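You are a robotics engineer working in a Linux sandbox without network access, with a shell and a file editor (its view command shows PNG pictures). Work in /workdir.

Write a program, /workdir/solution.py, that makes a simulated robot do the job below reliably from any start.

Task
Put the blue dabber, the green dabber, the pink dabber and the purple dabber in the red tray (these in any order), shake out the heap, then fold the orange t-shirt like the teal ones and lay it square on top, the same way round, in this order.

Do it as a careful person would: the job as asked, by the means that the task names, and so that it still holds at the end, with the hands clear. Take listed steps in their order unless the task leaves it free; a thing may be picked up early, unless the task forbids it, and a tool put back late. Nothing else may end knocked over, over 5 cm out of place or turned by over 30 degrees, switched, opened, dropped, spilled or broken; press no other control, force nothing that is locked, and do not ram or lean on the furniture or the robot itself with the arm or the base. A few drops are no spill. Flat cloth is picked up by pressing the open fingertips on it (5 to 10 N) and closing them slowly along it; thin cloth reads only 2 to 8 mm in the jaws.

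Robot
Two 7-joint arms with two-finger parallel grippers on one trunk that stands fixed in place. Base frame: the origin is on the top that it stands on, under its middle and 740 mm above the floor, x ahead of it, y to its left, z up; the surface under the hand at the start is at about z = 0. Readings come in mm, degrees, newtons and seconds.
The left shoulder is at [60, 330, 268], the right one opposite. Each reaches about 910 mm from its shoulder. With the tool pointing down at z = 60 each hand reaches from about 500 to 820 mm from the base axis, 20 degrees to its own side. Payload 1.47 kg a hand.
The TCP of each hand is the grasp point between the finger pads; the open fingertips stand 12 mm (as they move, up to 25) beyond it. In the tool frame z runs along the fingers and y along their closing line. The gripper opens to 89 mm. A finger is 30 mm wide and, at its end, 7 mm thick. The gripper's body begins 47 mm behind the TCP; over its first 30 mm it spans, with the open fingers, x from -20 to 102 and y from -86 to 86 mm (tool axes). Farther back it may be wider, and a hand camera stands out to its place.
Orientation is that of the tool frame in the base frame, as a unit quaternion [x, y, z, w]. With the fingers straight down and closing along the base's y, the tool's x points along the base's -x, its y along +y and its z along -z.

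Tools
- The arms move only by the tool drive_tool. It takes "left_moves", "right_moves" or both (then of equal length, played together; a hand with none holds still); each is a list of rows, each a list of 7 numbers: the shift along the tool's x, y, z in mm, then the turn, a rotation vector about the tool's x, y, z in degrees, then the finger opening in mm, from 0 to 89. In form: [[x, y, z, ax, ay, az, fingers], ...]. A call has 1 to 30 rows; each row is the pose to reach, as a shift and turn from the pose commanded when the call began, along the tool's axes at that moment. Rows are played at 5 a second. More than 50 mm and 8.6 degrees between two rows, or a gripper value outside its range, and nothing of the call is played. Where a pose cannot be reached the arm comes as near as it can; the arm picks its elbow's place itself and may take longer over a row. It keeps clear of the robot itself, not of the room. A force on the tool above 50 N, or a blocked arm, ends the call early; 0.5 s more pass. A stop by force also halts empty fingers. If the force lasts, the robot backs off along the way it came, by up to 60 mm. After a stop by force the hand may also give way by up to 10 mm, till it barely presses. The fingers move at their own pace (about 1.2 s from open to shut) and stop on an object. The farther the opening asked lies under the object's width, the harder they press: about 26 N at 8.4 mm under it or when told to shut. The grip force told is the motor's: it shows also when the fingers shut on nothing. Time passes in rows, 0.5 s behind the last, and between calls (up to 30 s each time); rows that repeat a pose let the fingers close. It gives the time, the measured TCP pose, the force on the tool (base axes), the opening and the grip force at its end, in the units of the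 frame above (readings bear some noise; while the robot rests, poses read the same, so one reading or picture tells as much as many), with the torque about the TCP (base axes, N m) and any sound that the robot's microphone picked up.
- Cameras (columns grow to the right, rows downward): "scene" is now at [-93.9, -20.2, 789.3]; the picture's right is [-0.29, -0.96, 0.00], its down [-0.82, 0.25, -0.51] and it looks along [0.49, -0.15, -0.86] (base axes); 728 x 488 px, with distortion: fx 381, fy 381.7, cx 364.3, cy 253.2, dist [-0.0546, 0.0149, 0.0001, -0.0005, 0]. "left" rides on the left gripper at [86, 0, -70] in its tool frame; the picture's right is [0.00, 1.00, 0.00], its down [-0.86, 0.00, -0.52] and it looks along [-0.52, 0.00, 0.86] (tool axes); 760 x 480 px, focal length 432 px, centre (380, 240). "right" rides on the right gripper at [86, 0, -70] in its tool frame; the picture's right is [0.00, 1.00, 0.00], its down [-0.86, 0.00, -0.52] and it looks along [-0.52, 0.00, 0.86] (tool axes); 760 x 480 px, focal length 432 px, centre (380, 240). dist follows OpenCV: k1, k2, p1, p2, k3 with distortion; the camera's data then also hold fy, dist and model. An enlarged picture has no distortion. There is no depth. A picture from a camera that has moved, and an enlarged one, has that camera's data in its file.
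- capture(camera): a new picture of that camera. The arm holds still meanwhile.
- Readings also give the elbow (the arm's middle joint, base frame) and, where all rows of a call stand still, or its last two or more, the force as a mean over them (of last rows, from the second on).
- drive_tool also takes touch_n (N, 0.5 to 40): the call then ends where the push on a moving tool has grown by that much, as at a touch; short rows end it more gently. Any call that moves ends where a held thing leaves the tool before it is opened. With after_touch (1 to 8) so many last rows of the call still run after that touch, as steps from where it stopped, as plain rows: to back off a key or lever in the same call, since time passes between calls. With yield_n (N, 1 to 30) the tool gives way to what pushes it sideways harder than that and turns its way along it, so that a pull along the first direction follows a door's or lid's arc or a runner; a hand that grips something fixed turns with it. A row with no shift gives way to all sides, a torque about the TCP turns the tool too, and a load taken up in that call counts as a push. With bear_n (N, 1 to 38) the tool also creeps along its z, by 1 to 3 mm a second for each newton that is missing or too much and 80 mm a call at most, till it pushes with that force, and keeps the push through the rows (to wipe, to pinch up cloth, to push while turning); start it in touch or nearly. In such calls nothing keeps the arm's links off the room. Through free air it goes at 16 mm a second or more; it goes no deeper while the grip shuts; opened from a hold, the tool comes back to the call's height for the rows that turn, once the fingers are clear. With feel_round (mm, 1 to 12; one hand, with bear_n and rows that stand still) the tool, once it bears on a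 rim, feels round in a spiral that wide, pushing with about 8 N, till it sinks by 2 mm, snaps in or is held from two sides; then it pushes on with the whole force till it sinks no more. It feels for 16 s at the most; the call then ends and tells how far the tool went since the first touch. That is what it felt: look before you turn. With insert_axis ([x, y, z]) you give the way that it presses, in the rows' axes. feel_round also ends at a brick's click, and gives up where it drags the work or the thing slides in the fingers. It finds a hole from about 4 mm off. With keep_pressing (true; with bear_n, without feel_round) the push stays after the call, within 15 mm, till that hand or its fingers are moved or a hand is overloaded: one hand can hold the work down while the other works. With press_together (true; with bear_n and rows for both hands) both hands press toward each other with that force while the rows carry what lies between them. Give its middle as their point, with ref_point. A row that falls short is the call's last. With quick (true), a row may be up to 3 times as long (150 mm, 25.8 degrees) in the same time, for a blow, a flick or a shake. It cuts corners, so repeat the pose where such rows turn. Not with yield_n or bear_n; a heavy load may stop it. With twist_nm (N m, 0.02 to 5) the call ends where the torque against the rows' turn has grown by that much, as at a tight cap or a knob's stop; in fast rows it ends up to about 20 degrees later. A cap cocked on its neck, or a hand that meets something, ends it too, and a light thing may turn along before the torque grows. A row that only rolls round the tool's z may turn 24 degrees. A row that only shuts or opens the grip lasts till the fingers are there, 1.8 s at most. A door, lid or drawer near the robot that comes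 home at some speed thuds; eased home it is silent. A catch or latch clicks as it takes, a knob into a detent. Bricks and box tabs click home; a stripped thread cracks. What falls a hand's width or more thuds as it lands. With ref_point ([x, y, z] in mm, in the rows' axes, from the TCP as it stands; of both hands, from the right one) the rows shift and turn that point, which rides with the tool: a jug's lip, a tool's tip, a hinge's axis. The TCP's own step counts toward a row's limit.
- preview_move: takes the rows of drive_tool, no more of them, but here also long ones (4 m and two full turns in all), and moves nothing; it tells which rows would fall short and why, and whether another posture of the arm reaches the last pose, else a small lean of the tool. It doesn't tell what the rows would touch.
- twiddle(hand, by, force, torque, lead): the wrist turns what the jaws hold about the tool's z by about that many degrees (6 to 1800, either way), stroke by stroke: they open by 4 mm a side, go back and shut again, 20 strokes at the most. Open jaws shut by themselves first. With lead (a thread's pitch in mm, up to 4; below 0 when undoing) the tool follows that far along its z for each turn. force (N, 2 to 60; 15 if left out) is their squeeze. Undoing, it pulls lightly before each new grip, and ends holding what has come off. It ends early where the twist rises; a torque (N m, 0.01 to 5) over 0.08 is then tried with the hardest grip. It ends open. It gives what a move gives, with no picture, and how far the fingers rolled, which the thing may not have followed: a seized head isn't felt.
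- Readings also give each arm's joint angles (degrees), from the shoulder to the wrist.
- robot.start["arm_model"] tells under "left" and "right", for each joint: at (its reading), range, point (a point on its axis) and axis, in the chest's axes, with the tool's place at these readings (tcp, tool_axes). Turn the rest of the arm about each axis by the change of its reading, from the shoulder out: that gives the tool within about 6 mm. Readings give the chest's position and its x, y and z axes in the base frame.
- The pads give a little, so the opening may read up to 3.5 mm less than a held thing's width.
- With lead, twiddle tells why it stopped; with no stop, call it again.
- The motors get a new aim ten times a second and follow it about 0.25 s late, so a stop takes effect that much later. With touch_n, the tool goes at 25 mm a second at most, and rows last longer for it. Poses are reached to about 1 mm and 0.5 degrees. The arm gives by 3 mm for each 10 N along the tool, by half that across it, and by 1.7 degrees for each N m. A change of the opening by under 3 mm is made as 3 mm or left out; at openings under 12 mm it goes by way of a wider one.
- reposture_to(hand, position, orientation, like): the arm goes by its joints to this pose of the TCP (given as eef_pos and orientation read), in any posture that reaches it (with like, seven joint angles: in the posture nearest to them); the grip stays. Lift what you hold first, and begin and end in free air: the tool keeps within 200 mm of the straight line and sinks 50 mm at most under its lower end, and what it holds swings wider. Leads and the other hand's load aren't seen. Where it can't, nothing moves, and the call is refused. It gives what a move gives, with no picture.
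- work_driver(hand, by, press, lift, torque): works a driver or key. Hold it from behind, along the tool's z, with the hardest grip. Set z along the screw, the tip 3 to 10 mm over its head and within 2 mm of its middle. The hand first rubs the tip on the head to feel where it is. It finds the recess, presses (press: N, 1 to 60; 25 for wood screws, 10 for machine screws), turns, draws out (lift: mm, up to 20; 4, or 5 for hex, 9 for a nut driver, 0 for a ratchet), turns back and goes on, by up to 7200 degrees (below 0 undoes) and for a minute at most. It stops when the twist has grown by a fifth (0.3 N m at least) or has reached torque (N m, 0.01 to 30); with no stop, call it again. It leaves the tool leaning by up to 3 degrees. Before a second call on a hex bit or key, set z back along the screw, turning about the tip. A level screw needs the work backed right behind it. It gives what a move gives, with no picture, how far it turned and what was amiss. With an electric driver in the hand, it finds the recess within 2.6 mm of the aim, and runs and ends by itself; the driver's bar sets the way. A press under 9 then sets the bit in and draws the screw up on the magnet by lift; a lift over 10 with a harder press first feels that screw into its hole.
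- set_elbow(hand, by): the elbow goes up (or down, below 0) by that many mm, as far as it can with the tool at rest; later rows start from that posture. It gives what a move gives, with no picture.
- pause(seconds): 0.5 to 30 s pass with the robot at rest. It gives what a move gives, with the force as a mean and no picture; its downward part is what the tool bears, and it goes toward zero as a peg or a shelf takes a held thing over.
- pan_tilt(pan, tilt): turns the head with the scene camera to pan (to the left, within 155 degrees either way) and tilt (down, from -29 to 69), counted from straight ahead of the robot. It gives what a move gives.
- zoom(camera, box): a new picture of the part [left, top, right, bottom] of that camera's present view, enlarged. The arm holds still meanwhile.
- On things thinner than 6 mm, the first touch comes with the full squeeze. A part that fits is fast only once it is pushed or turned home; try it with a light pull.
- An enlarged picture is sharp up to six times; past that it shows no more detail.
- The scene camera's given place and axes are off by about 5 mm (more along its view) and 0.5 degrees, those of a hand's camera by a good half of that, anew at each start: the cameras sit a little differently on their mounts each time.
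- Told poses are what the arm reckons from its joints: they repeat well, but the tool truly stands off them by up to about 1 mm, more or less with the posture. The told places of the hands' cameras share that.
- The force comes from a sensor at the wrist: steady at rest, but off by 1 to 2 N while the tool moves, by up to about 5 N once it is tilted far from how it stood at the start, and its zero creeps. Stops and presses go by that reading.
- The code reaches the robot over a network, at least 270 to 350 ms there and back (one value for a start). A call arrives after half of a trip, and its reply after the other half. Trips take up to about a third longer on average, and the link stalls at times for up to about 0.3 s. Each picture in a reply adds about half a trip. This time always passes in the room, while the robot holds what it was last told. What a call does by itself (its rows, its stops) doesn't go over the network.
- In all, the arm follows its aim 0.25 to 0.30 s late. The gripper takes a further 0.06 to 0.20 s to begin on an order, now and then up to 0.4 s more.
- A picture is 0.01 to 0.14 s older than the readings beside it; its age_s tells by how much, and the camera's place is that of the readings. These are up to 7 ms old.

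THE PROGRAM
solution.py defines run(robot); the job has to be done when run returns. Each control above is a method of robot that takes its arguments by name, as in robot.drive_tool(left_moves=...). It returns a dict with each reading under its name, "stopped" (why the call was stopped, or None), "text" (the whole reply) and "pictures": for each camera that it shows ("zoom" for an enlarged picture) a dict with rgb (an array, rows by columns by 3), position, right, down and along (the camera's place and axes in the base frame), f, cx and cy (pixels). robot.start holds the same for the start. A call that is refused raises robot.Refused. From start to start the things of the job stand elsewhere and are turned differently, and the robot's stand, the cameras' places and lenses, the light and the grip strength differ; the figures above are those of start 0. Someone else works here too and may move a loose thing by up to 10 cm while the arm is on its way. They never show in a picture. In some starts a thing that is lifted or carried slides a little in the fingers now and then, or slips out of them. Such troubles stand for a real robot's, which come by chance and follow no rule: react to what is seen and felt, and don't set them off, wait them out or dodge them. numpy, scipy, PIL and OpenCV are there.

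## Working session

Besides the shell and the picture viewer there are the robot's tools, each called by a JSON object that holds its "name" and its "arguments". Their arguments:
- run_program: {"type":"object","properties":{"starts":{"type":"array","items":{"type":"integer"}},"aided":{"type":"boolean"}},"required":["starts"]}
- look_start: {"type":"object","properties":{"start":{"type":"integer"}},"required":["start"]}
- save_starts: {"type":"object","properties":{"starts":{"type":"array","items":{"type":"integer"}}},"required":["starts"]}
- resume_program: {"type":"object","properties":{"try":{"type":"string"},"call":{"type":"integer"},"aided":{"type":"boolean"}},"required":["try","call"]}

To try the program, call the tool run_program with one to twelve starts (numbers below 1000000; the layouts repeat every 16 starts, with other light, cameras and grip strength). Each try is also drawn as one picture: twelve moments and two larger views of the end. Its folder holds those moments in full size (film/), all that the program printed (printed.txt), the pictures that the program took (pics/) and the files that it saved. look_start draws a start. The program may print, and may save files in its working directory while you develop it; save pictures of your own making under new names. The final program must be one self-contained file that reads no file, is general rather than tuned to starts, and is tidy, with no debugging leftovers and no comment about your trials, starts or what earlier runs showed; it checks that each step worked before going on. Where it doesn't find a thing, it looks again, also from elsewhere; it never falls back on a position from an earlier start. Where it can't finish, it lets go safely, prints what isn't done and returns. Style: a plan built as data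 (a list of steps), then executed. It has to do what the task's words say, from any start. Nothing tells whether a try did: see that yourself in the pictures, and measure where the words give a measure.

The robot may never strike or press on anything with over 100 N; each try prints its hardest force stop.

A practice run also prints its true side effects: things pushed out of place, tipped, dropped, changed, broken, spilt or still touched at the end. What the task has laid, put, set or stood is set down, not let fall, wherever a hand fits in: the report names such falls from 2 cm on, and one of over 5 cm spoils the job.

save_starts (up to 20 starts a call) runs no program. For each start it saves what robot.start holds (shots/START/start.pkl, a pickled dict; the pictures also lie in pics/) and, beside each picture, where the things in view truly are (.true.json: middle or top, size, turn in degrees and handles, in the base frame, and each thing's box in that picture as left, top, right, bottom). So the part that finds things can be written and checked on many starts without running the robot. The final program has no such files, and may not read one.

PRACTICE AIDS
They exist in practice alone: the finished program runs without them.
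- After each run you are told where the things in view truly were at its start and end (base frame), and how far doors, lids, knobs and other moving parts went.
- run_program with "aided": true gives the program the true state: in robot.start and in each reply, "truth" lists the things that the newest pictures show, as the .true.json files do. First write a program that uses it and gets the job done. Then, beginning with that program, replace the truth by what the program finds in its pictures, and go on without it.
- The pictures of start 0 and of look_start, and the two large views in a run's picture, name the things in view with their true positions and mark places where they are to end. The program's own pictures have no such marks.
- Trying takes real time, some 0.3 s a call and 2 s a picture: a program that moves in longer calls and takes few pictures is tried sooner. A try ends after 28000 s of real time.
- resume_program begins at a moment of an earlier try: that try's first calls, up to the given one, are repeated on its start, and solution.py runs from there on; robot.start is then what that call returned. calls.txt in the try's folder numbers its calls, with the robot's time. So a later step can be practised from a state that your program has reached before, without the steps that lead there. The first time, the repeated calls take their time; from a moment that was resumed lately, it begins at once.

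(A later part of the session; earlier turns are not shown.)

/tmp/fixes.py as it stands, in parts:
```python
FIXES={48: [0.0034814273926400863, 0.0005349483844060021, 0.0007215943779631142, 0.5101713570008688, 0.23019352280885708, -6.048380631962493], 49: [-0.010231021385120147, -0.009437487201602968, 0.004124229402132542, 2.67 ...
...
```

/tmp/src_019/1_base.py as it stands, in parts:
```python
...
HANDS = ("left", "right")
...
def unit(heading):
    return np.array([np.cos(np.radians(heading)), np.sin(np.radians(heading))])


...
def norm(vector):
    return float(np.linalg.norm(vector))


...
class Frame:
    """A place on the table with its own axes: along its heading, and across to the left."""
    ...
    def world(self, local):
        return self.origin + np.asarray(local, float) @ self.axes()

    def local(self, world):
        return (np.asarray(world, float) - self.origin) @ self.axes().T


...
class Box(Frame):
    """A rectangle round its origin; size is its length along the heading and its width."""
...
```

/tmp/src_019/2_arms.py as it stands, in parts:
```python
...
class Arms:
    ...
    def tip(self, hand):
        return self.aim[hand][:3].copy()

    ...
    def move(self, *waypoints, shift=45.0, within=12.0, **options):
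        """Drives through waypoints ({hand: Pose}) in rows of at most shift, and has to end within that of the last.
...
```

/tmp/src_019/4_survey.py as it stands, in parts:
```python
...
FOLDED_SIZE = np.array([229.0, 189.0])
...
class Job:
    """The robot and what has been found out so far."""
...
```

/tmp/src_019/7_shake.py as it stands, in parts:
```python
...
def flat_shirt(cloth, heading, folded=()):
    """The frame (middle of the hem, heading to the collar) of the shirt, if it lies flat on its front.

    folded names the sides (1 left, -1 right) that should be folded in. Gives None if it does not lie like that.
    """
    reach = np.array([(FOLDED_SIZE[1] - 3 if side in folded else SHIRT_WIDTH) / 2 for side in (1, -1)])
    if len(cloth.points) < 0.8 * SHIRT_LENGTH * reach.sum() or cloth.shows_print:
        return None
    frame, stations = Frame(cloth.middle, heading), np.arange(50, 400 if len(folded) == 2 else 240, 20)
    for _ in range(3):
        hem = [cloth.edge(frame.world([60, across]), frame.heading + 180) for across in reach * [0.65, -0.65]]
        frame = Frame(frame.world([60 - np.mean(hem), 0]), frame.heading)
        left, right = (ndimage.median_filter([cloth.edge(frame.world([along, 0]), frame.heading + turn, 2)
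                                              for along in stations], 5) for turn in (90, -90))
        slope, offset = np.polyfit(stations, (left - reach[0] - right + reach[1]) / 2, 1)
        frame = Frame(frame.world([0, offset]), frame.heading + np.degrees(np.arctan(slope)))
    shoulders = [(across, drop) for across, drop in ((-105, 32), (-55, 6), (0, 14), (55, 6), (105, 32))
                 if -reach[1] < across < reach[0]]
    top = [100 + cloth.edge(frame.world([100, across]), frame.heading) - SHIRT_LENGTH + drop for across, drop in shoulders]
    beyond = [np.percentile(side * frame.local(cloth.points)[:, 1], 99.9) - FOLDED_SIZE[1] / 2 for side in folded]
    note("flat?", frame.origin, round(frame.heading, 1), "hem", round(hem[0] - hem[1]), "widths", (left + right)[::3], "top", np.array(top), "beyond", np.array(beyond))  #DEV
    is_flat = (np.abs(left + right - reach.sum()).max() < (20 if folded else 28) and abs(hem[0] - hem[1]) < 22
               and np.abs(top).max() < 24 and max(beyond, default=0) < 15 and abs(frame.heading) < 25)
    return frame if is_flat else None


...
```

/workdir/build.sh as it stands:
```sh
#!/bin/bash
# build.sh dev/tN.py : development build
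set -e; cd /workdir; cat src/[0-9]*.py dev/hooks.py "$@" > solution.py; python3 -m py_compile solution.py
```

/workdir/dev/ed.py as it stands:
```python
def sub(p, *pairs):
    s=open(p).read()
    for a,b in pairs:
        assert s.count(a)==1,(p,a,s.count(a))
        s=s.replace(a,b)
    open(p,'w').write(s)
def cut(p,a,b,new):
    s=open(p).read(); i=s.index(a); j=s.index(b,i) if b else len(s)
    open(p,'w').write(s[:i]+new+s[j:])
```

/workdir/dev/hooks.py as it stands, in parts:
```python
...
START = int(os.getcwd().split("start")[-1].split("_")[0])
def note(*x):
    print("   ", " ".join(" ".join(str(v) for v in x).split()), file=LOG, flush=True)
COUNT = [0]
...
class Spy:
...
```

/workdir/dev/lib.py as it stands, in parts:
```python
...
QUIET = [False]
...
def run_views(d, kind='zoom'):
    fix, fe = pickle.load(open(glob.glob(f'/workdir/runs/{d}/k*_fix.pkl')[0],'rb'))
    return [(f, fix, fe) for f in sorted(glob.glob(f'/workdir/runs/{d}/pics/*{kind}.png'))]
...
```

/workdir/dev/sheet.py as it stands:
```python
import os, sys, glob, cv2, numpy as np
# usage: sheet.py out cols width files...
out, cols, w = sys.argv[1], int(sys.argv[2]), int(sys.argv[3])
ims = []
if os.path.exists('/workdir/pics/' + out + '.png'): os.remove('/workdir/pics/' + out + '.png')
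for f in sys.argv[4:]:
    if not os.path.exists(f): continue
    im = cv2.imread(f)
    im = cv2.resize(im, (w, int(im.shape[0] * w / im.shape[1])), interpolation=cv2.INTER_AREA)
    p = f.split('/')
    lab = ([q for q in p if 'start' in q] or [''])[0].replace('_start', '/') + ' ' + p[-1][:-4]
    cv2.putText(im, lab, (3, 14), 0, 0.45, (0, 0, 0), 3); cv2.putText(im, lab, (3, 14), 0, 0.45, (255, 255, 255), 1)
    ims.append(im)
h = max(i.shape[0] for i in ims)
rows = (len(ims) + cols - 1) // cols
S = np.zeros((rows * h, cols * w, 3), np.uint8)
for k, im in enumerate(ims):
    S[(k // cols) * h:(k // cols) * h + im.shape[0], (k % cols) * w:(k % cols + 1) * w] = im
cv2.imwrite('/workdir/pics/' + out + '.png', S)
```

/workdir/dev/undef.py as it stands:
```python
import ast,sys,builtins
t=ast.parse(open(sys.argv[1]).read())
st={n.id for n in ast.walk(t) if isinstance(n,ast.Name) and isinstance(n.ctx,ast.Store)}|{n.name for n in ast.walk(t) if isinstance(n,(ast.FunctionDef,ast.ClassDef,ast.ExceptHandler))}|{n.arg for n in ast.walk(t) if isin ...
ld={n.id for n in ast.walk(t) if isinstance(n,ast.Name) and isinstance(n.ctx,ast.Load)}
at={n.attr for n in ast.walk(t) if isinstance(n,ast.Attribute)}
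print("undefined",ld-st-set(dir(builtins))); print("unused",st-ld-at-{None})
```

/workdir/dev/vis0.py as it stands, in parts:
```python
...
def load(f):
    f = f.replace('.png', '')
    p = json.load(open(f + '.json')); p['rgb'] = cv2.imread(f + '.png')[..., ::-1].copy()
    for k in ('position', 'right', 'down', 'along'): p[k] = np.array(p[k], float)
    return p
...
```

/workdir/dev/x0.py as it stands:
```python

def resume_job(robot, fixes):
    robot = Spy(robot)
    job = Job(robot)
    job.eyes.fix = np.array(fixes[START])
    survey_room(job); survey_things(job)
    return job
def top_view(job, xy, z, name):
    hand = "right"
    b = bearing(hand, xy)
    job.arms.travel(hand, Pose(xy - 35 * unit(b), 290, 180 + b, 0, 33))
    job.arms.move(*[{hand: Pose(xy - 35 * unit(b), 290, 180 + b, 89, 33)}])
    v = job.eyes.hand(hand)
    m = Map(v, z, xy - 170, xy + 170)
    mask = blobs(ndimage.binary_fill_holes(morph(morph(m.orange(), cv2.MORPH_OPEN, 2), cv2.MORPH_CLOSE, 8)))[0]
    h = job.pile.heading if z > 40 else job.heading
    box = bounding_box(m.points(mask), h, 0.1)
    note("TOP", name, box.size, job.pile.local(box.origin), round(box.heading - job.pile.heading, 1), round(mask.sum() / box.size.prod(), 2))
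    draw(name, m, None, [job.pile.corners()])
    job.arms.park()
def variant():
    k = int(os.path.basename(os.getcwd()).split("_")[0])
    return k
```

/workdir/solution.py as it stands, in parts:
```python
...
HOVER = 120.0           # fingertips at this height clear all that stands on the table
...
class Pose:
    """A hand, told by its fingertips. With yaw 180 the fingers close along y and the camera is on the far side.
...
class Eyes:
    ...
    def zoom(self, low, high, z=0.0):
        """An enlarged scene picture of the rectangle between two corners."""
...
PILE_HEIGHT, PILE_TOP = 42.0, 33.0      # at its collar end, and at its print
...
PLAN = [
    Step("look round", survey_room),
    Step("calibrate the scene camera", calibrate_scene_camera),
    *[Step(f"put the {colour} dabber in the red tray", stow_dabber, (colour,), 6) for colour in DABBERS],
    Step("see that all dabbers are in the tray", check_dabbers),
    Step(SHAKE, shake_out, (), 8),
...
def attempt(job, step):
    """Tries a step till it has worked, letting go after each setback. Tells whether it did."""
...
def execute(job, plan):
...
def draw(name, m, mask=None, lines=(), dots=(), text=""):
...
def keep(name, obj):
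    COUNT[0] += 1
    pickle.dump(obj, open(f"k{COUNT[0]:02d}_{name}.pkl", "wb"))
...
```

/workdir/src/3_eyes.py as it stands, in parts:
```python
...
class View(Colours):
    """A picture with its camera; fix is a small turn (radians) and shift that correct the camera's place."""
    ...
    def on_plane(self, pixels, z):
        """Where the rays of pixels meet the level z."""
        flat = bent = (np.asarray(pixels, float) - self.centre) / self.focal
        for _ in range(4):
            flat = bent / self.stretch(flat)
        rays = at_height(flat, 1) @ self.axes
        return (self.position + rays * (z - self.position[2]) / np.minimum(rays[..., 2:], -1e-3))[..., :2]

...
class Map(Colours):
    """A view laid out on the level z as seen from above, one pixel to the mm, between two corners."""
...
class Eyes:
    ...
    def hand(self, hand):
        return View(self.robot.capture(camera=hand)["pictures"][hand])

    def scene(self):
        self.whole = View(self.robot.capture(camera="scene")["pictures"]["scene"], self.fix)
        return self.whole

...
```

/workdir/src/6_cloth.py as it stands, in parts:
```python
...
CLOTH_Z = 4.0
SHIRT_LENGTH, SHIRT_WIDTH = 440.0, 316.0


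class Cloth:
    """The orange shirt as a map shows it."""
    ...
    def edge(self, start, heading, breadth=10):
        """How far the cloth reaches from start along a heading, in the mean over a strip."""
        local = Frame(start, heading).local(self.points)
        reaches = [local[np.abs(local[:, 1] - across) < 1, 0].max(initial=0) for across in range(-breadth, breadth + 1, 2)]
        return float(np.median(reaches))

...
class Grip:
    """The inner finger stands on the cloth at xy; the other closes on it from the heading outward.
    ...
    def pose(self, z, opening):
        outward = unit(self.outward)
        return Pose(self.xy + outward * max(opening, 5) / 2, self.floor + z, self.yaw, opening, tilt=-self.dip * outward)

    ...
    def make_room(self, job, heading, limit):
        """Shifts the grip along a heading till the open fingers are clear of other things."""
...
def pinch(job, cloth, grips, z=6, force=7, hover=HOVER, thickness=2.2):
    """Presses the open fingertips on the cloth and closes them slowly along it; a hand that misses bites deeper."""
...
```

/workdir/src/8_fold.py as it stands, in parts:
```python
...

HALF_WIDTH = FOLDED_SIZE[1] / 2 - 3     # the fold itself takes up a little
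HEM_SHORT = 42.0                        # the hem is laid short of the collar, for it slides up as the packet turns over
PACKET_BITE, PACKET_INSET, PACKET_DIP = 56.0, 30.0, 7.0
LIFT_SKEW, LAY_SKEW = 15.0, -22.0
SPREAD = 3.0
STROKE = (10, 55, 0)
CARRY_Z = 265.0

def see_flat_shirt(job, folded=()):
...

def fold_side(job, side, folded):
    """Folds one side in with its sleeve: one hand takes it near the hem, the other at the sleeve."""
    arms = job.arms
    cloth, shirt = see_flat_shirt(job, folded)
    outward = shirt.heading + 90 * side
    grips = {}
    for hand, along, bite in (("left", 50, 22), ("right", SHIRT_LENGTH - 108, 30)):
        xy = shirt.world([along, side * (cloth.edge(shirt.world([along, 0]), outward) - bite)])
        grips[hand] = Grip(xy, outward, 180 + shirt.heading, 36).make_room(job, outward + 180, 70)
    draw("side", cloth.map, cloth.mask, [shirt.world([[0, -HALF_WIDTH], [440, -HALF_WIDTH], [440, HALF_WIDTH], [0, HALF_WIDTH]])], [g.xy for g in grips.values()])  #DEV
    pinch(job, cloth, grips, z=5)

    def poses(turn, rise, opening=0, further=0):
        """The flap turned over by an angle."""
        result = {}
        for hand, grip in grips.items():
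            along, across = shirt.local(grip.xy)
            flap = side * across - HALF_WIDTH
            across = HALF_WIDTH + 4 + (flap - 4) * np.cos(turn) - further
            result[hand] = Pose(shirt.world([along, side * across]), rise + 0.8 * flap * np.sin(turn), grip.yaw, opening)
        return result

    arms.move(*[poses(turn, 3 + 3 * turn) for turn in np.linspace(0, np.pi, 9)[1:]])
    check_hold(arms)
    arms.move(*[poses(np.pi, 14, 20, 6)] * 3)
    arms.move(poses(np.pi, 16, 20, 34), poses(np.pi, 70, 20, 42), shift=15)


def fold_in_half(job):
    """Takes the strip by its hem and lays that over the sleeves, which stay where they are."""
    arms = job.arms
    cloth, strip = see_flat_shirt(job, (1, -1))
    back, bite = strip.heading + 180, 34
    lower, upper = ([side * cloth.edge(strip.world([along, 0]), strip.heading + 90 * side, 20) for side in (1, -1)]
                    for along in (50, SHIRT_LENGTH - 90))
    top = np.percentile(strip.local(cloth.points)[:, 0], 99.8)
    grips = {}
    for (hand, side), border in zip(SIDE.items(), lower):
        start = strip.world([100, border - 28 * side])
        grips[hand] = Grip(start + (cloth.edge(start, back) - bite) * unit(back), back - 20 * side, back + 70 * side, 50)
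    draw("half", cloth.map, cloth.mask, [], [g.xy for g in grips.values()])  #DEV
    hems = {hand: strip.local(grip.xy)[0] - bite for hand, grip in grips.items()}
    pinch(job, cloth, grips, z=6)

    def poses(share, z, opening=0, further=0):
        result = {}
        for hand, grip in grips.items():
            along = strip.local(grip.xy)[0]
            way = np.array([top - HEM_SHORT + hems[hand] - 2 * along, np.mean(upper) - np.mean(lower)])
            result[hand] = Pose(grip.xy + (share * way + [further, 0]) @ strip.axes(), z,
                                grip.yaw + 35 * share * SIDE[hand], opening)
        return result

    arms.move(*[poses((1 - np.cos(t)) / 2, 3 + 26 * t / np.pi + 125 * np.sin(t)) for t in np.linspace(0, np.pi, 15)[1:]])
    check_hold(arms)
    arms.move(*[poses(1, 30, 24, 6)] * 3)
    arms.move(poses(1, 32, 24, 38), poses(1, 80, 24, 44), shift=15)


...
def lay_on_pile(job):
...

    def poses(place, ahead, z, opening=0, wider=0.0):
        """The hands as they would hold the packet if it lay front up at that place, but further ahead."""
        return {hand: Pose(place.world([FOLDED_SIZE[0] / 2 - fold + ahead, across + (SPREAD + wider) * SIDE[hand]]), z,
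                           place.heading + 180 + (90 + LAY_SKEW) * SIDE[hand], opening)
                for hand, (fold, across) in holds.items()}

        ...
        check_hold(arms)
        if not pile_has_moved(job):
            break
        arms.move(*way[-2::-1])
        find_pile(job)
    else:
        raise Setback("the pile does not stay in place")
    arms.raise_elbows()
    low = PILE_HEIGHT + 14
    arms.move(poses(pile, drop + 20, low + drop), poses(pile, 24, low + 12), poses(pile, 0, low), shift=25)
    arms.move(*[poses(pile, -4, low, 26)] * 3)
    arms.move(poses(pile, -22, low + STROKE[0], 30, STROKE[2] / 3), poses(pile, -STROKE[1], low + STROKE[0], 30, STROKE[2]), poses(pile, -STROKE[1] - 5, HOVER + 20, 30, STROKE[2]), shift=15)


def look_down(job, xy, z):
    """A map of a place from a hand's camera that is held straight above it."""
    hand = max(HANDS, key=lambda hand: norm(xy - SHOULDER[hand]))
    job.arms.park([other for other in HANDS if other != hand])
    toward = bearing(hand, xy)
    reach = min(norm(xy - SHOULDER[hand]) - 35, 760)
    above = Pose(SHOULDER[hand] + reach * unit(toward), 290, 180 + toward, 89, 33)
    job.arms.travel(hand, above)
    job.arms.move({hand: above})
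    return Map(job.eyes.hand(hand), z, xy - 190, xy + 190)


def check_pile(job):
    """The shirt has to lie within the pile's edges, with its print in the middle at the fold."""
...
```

View /workdir/pics/a.png

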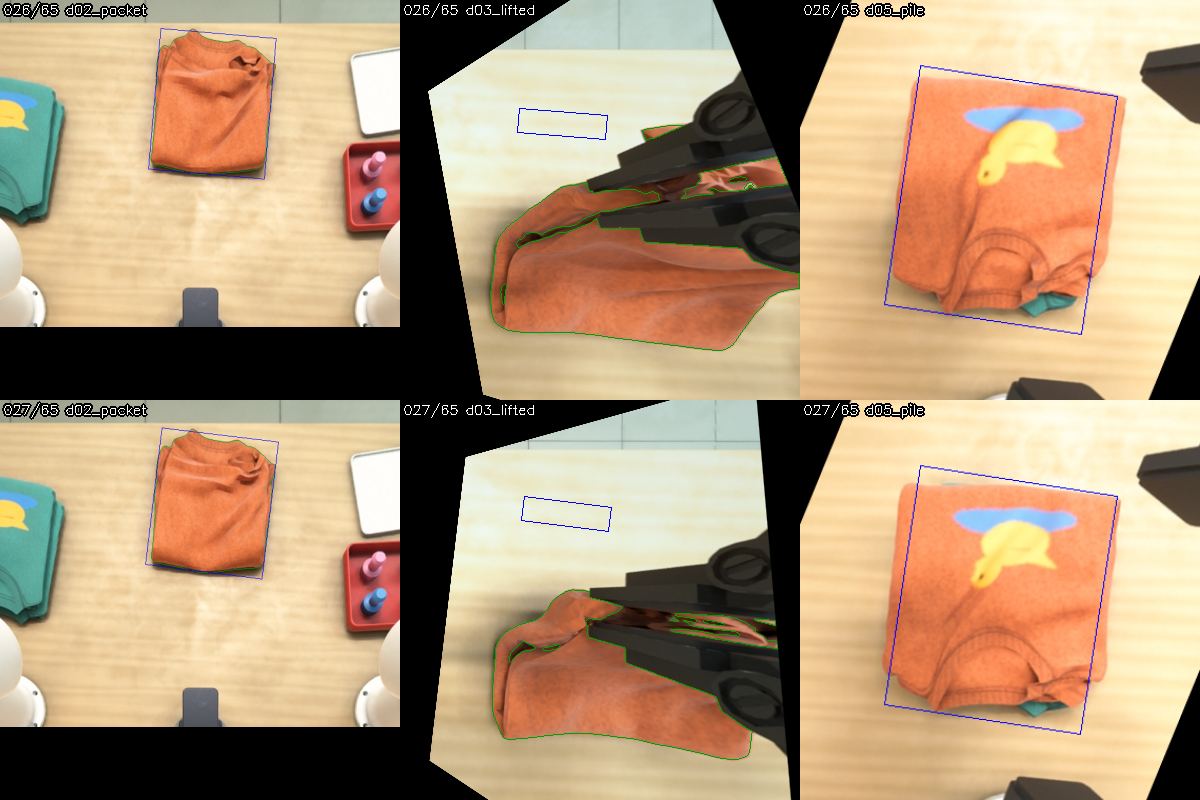

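```bash
cd /workdir; tail -14 runs/026_start65/calls.txt | cut -c1-90; grep -E "lay_on_pile|fold_in_half|pinch" runs/026_start65/log.txt | cut -c1-170
cat > dev/x2.py <<'EOF'

def snap(job, name):
    ims = [job.eyes.hand(h).rgb[130:430, 150:610, ::-1] for h in HANDS]
    COUNT[0] += 1
    cv2.imwrite(f"d{COUNT[0]:02d}_{name}.png", np.vstack(ims))
    for t in job.arms.robot.truth:
        if "orange" in t["name"]: note("T", name, job.pile.local(np.array(t["corners"])[:, :2]).round(), "neck", job.pile.local(t["neck"][:2]).round(), t["neck"][2], "mid", job.pile.local(t["centre"][:2]).round(), t["top_z"])
def run(robot):
    job = Job(Spy(robot)); arms = job.arms
    job.eyes.fix = np.array(FIXES[START]); job.far_edge = 550; arms.back_wall = -300; arms.side_wall = 700; job.eyes.scene()
    job.pile = Box(np.array([332., 339]), -10, FOLDED_SIZE)
    for h in HANDS: arms.aim[h][6] = 0
    tips = {h: arms.tip(h) for h in HANDS}
    def poses(ahead, dz, opening):
        return {h: arms.pose(h, xy=tips[h][:2] + ahead * unit(-10), z=tips[h][2] + dz, opening=opening) for h in HANDS}
    snap(job, "held")
    arms.move(*[poses(-4, 0, 26)] * 3); snap(job, "open26")
    arms.move(*[poses(-21, 0, 60)] * 4); snap(job, "open60")
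    arms.move(poses(-21, 60, 60), shift=20); snap(job, "up")
    with suppress(Setback): check_pile(job)
EOF
./build.sh /tmp/fixes.py dev/x0.py dev/x2.py
```

```text
191 325.9 s capture
192 328.0 s drive_tool
193 332.7 s drive_tool
194 333.0 s zoom
195 334.3 s set_elbow
196 337.8 s drive_tool
197 339.2 s drive_tool
198 342.1 s drive_tool
199 345.1 s reposture_to
200 349.2 s reposture_to
201 351.3 s drive_tool
202 351.6 s capture
203 355.2 s reposture_to
204 355.5 s zoom
#9 repos pinch t=275/15 |l [112,82,145] w20.5 F[0,0,0] e[19,470] j4,140 
#10 repos pinch t=279/18 |r [97,-60,145] w20.0 F[0,0,0] e[33,-449] j3,156 
#12 drive pinch t=282/21 |l [112,83,86] w50.5 F[-1,0,0] e[28,425] j5,139 |r [97,-60,86] w50.0 F[0,0,0] e[40,-401] j5,156 
#13 drive pinch t=285/27 |l [112,82,31] w50.5 F[0,0,0] e[47,353] j6,139 |r [97,-60,31] w50.0 F[0,0,0] e[53,-333] j6,156 
#14 drive pinch t=287/39 |l [132,70,29] w4.5 F[-2,0,7] e[53,334] j5,137 |r [119,-53,29] w5.5 F[-2,-1,8] e[58,-321] j5,152 
#15 drive fold_in_half t=291/59 |l [459,37,48] w4.0 F[0,0,0] e[171,221] j-12,130 |r [445,-90,52] w4.8 F[0,0,0] e[152,-246] j-18,138 
#16 drive fold_in_half t=293/67 |l [465,37,50] w24.0 F[0,0,0] e[173,220] j-13,129 |r [451,-91,53] w24.0 F[0,0,0] e[154,-245] j-18,137 
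#17 drive fold_in_half t=295/75 |l [503,33,99] w24.0 F[-1,0,0] e[177,225] j-14,128 |r [489,-95,104] w24.0 F[0,0,0] e[153,-254] j-19,136 
#27 repos pinch t=310/90 |l [503,51,145] w24.0 F[0,0,0] e[186,259] j2,128 
#28 repos pinch t=314/92 |r [489,-107,145] w24.0 F[0,0,0] e[160,-285] j2,132 
#30 drive pinch t=317/95 |l [503,51,96] w77.5 F[0,-1,0] e[202,250] j2,127 |r [489,-107,95] w77.5 F[0,0,0] e[180,-276] j2,132 
#31 drive pinch t=320/101 |l [503,51,41] w77.5 F[0,0,0] e[222,238] j2,127 |r [490,-107,41] w77.5 F[0,0,0] e[206,-264] j2,131 
#32 drive pinch t=323/123 |l [466,43,32] w8.5 F[-2,1,10] e[207,237] j2,129 |r [457,-93,33] w6.5 F[2,0,7] e[193,-262] j3,133 
#37 drive lay_on_pile t=333/188 |l [475,390,285] w7.5 F[0,-1,0] e[51,361] j-28,57 |r [450,243,283] w6.0 F[0,0,-1] e[201,-154] j14,137 
#40 drive lay_on_pile t=338/227 |l [292,418,79] w8.0 F[3,-1,6] e[-65,376] j-35,59 |r [271,274,82] w6.0 F[2,0,2] e[165,-119] j14,154 
#41 drive lay_on_pile t=339/239 |l [287,418,77] w26.0 F[-1,1,3] e[-67,374] j-35,58 |r [266,275,81] w26.0 F[0,0,0] e[163,-119] j14,154 
#42 drive lay_on_pile t=342/252 |l [233,427,160] w30.0 F[0,0,0] e[-165,353] j-28,52 |r [210,281,165] w30.0 F[0,0,0] e[134,-143] j16,158 
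```

{"name": "resume_program", "arguments": {"try": "runs/026_start65", "call": 196, "aided": true}}

```text
start 65: the program ran to its end; ended at 359 s after 18 calls; force stops 0; side effects: none; picture: runs/028_start65/film.png
truly, at the start (base frame, mm): dabber middle [399.0, -312.0, 31.0], turned 99.0 degrees; red tray top [269.0, -328.0, 4.0], turned 93.0 degrees; dabber middle [412.0, -391.0, 31.0], turned 99.0 degrees; dabber middle [470.0, -301.0, 31.0], turned 99.0 degrees; dabber middle [483.0, -380.0, 31.0], turned 99.0 degrees; orange t-shirt middle [295.0, -3.0, 33.0], its own corners (two of the hem, then the upper outer ends) [[369.0, -5.0, 2.0], [305.0, -10.0, 2.0], [254.0, 94.0, 1.0], [352.0, -81.0, 1.0]], the middle of its top edge [206.0, 14.0, 2.0], 20% lying open; white palette middle [441.0, -346.0, 5.0], turned -81.0 degrees; red tray middle [269.0, -328.0, 15.0], turned 93.0 degrees; grey shirt tray middle [95.0, -562.0, 43.0], turned 88.0 degrees
truly, at the end (base frame, mm): dabber middle [238.0, -291.0, 31.0], turned 108.0 degrees; red tray top [269.0, -328.0, 4.0], turned 93.0 degrees; dabber middle [242.0, -365.0, 31.0], turned 98.0 degrees; dabber middle [297.0, -290.0, 31.0], turned 105.0 degrees; dabber middle [302.0, -361.0, 31.0], turned 99.0 degrees; orange t-shirt middle [344.0, 335.0, 55.0], its own corners (two of the hem, then the upper outer ends) [[260.0, 328.0, 52.0], [259.0, 377.0, 53.0], [330.0, 343.0, 52.0], [309.0, 348.0, 53.0]], the middle of its top edge [229.0, 354.0, 43.0], 28% lying open; folded teal t-shirt middle [332.0, 339.0, 31.0], turned 80.0 degrees; white palette middle [441.0, -346.0, 5.0], turned -81.0 degrees; folded teal t-shirt middle [322.0, 342.0, 10.0], turned 78.0 degrees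; red tray middle [269.0, -328.0, 15.0], turned 93.0 degrees
```

```bash
cd /workdir; for d in runs/028_*; do grep -E "^    (T |packet|final|left|SETB)" $d/log.txt | cut -c1-160; done;  python3 dev/sheet.py a 4 400 runs/028*/d0[1-4]*.png
```

```text
    T held [[ 98. 91.] [ -49. 92.] [ -33. -106.] [ 101. -101.]] neck [-52. 4.] 82.0 mid [13. -2.] 85.0
    T open26 [[ 99. 92.] [ -63. 83.] [ -62. -87.] [ 102. -101.]] neck [-54. 8.] 82.0 mid [14. -2.] 85.0
    T open60 [[ 98. 93.] [-85. 76.] [-77. -91.] [106. -98.]] neck [-65. 6.] 84.0 mid [14. -2.] 87.0
    T up [[ 98. 93.] [-84. 87.] [-77. -93.] [106. -98.]] neck [-104. -3.] 43.0 mid [13. -2.] 80.0
    packet [333.7 332.6] -5.0 [218.2 203. ] filled 92
    final [[-11.9 10.1] [ -0.2 -8.9] [ 17.5 -22.1] [ 5.8 -3.1]] water [80. 4.]
```

View /workdir/pics/a.png

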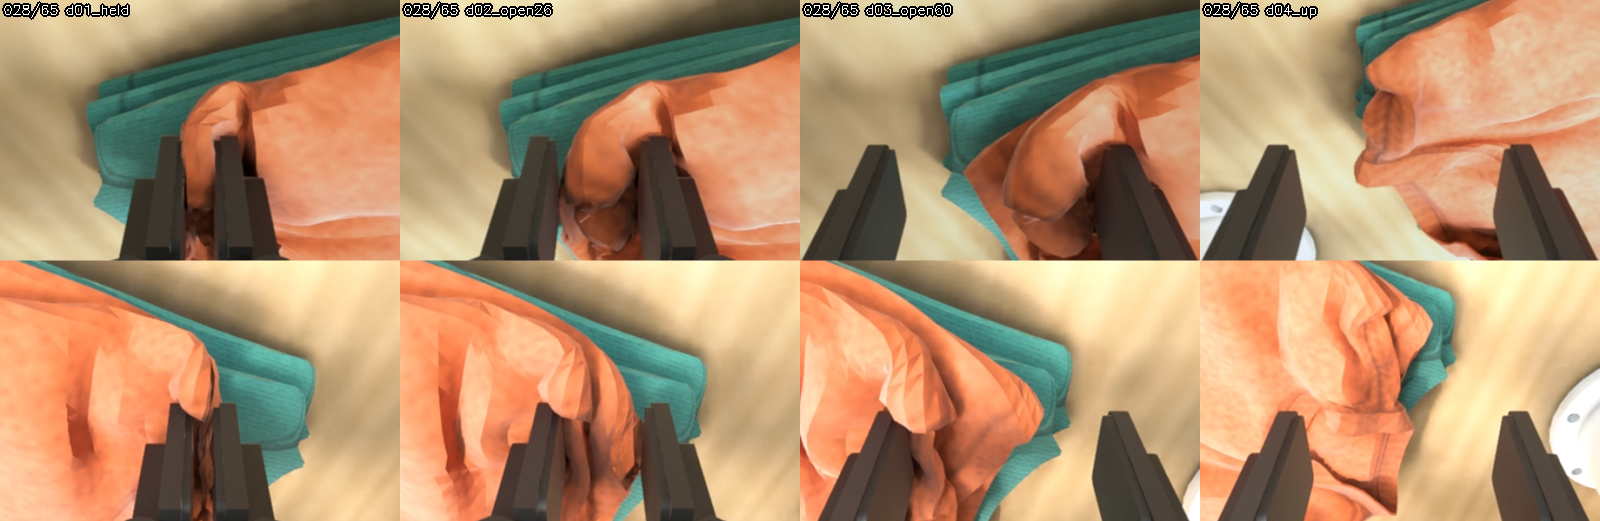

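```bash
cd /workdir; cat > /tmp/a.py <<'EOF'
exec(open('dev/lib.py').read())
import re,ast
QUIET[0]=True
for d in sorted(glob.glob('runs/019_*')):
    out=[];T=None;seen=set()
    for l in open(d+'/log.txt'):
        if l.startswith('    truth'): T=ast.literal_eval(re.search(r'neck (\[.*?\])',l)[1])
        if l.startswith('    flat?'):
            m=re.match(r'    flat\? \[\s*(\S+)\s+(\S+?)\s*\] (\S+)',l); f=Frame(np.array([float(m[1]),float(m[2])]),float(m[3]))
            out.append((f,T))
    s=' '.join(f"{f.heading:5.1f}{f.local(T[:2]).round()}" for f,T in out[-3:])
    f,T=out[-3]
    for fn,fix,fe in run_views(d[5:]):
        v=View(load(fn),fix); c=v.on_plane(np.array(v.hue.shape[::-1])/2,0); w=norm(v.on_plane([0,244],0)-v.on_plane([727,244],0))
        if abs(c[1])<30 and 650<w<1400:
            try: cl=Cloth(Map(v,4,(30,-340),(fe+30,340)))
            except Setback: continue
            if flat_shirt(cl,f.heading):
                L=f.local(cl.points); top=np.percentile(L[:,0],99.9)
                e=[(L[np.abs(L[:,0]-a)<1,1].max()+L[np.abs(L[:,0]-a)<1,1].min())/2 for a in (top-45,top-35,top-25)]
                s1=f" top {top:.0f} mids {np.round(e)}"
            f2=flat_shirt(cl,f.heading,(1,-1))
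            if f2:
                s2=' strip '+' '.join(f"{cl.edge(f2.world([a,0]),f2.heading+90):.0f}/{cl.edge(f2.world([a,0]),f2.heading-90):.0f}" for a in (30,120,220,300,350,385))
    print(d[-2:],s,s1,s2)
EOF
python3 /tmp/a.py
```

```text
64  -7.2[439.  11.]  -7.3[438.  10.]  -6.9[439.   8.]  top 444 mids [ 7. 11. 13.]  strip 91/92 95/95 93/92 90/89 88/89 86/86
65  -6.3[434.   8.]  -6.2[437.   8.]  -6.2[435.   4.]  top 436 mids [ 4.  6. 11.]  strip 87/91 92/91 94/96 94/96 94/95 99/97
66  -6.5[436.  11.]  -6.4[436.  12.]  -6.2[435.  15.]  top 439 mids [-2.  4. 10.]  strip 91/96 97/97 95/95 93/92 92/93 92/90
67  -5.0[437.  17.]  -3.8[438.   9.]  -3.6[439.   4.]  top 441 mids [-1.  5.  9.]  strip 91/88 93/93 92/92 88/88 83/84 83/83
68  -5.5[434.  12.]  -5.4[437.  13.]  -3.9[437.   6.]  top 439 mids [-2.  2.  9.]  strip 93/91 93/94 94/94 94/94 92/91 89/87
69 -15.9[431.  11.] -16.3[431.  13.] -17.0[431.  17.]  top 437 mids [ 4. 10. 15.]  strip 89/94 95/95 94/93 92/91 92/94 93/93
70  -8.6[435.  10.]  -9.2[435.  11.]  -8.2[435.   6.]  top 438 mids [-1.  2.  7.]  strip 93/94 95/95 93/93 91/91 94/93 93/94
71 -12.5[435.  10.] -13.3[434.  11.] -13.0[434.  13.]  top 439 mids [-3. -1.  7.]  strip 96/93 96/95 94/98 93/93 93/90 93/87
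73 -11.7[436.   8.] -12.1[435.  13.] -10.8[434.   6.]  top 442 mids [12. 14. 15.]  strip 93/89 91/92 90/92 89/90 90/87 88/82
74  -4.9[436.   0.]  -4.5[436.  -0.]  -4.9[436.   2.]  top 439 mids [18. 14. 11.]  strip 93/90 93/93 90/93 90/86 88/88 88/89
75   1.9[431.   2.]   0.4[431.  11.]   0.9[431.   6.]  top 436 mids [ 6. 10. 13.]  strip 93/94 94/95 94/94 92/91 92/91 91/96
76  -2.6[435.   7.]  -3.3[433.  14.]  -2.9[434.   9.]  top 440 mids [10.  7. 11.]  strip 92/93 95/95 95/95 94/93 91/93 88/90
```

```bash
cd /workdir && cat > /tmp/e.py <<'EOF'
exec(open('dev/ed.py').read())
sub('src/7_shake.py',('(FOLDED_SIZE[1] - 3 if side in folded else SHIRT_WIDTH)','(STRIP_WIDTH if side in folded else SHIRT_WIDTH)'),
('99.9) - FOLDED_SIZE[1] / 2 for','99.9) - STRIP_WIDTH / 2 for'),('max(beyond, default=0) < 15','max(beyond, default=0) < 17'))
sub('src/6_cloth.py',('SHIRT_LENGTH, SHIRT_WIDTH = 440.0, 316.0\n','SHIRT_LENGTH, SHIRT_WIDTH = 440.0, 316.0\nSTRIP_WIDTH = FOLDED_SIZE[1] - 10       # with both sides folded in; the last fold widens it a little\n'))
cut('src/8_fold.py','HALF_WIDTH =','HEM_SHORT','')
cut('src/8_fold.py','def fold_side','    arms.move(*[poses(turn, 3 + 3','''def fold_side(job, side, folded):
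    """Folds one side in with its sleeve: one hand takes it near the hem, the other at the sleeve.

    The first fold keeps its distance from the collar, the second from the first.
    """
    arms = job.arms
    cloth, shirt = see_flat_shirt(job, folded)
    outward = shirt.heading + 90 * side
    local = shirt.local(cloth.points)
    collar = np.percentile(local[local[:, 0] > local[:, 0].max() - 26, 1], [1, 99]).mean()
    grips, creases = {}, {}
    for hand, along, bite in (("left", 50, 22), ("right", SHIRT_LENGTH - 108, 30)):
        middle = shirt.world([along, 0])
        xy = middle + (cloth.edge(middle, outward) - bite) * unit(outward)
        grips[hand] = Grip(xy, outward, 180 + shirt.heading, 36).make_room(job, outward + 180, 70)
        aside = STRIP_WIDTH / 2 - cloth.edge(middle, outward + 180, 40) if folded else side * collar * along / SHIRT_LENGTH
        creases[hand] = STRIP_WIDTH / 2 - 1.5 + np.clip(aside, -12, 12)
    draw("side", cloth.map, cloth.mask, [], [g.xy for g in grips.values()]); note("creases", creases)  #DEV
    pinch(job, cloth, grips, z=5)

    def poses(turn, rise, opening=0, further=0):
        """The flap turned over by an angle."""
        result = {}
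        for hand, grip in grips.items():
            along, across = shirt.local(grip.xy)
            flap = side * across - creases[hand]
            across = creases[hand] + 4 + (flap - 4) * np.cos(turn) - further
            result[hand] = Pose(shirt.world([along, side * across]), rise + 0.8 * flap * np.sin(turn), grip.yaw, opening)
        return result

''')
sub('src/8_fold.py',
('STROKE = (10, 55, 0)\n','HALF_BITE, HALF_MODE = 30.0, 0\n'),
('strip.heading + 180, 34','strip.heading + 180, HALF_BITE'),
('back + 70 * side, 50)','back + 70 * side, bite + 16)'),
('3 + 26 * t / np.pi','3 + 29 * t / np.pi'),
('''    arms.move(*[poses(1, 30, 24, 6)] * 3)
    arms.move(poses(1, 32, 24, 38), poses(1, 80, 24, 44), shift=15)
''','''    if HALF_MODE:
        arms.move(*[poses(1, 32, opening, opening / 2 - 3) for opening in (20, 35, 50, 50)], poses(1, 42, 50, 34), poses(1, 80, 50, 50), shift=15)
    else:
        arms.move(*[poses(1, 33, 30, 10)] * 3, poses(1, 38, 30, 48), poses(1, 80, 30, 54), shift=15)
'''),
('low = PILE_HEIGHT + 14','low = PILE_HEIGHT + 17'),
('def poses(place, ahead, z, opening=0, wider=0.0):','def poses(place, ahead, z, opening=0):'),
('(SPREAD + wider)','SPREAD'))
cut('src/8_fold.py','    arms.move(*[poses(pile, -4, low, 26)] * 3)','\n\ndef look_down','''    arms.move(*[poses(pile, 6 - opening / 2, low, opening) for opening in (20, 32, 44, 56, 64, 64)])
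    arms.move(poses(pile, -36, low + 24, 64), poses(pile, -44, HOVER + 20, 64), shift=15)
''')
EOF
python3 /tmp/e.py
cat > dev/t3.py <<'EOF'

ROUNDS = 5
FRESH_STARTS = 0
def report(job):
    for t in job.arms.robot.truth or []:
        if "orange" in t["name"]: note("T", job.pile.local(np.array(t["corners"])[:, :2]).round(), "neck", job.pile.local(t["neck"][:2]).round(), t["neck"][2], "own", job.pile.local(np.array(t["own_corners"])[:, :2]).round(), t["top_z"])
def run(robot):
    global HEM_SHORT, PACKET_BITE, LIFT_SKEW, HALF_MODE
    HALF_MODE = START % 2
    if START // 2 % 2: HEM_SHORT, PACKET_BITE, LIFT_SKEW = 36, 50, 5
    robot = Spy(robot)
    job = Job(robot)
    for s in PLAN[7:]: s.tries = 2
    for s in PLAN[:2]: attempt(job, s)
    keep("fix", (job.eyes.fix, job.far_edge))
    execute(job, PLAN[2:])
    job.eyes.zoom(job.pile.origin - 150, job.pile.origin + 150, 50); report(job)
EOF
./build.sh dev/t3.py; python3 dev/undef.py solution.py
```

```text
undefined set()
unused {'__getattr__', 'run'}
```

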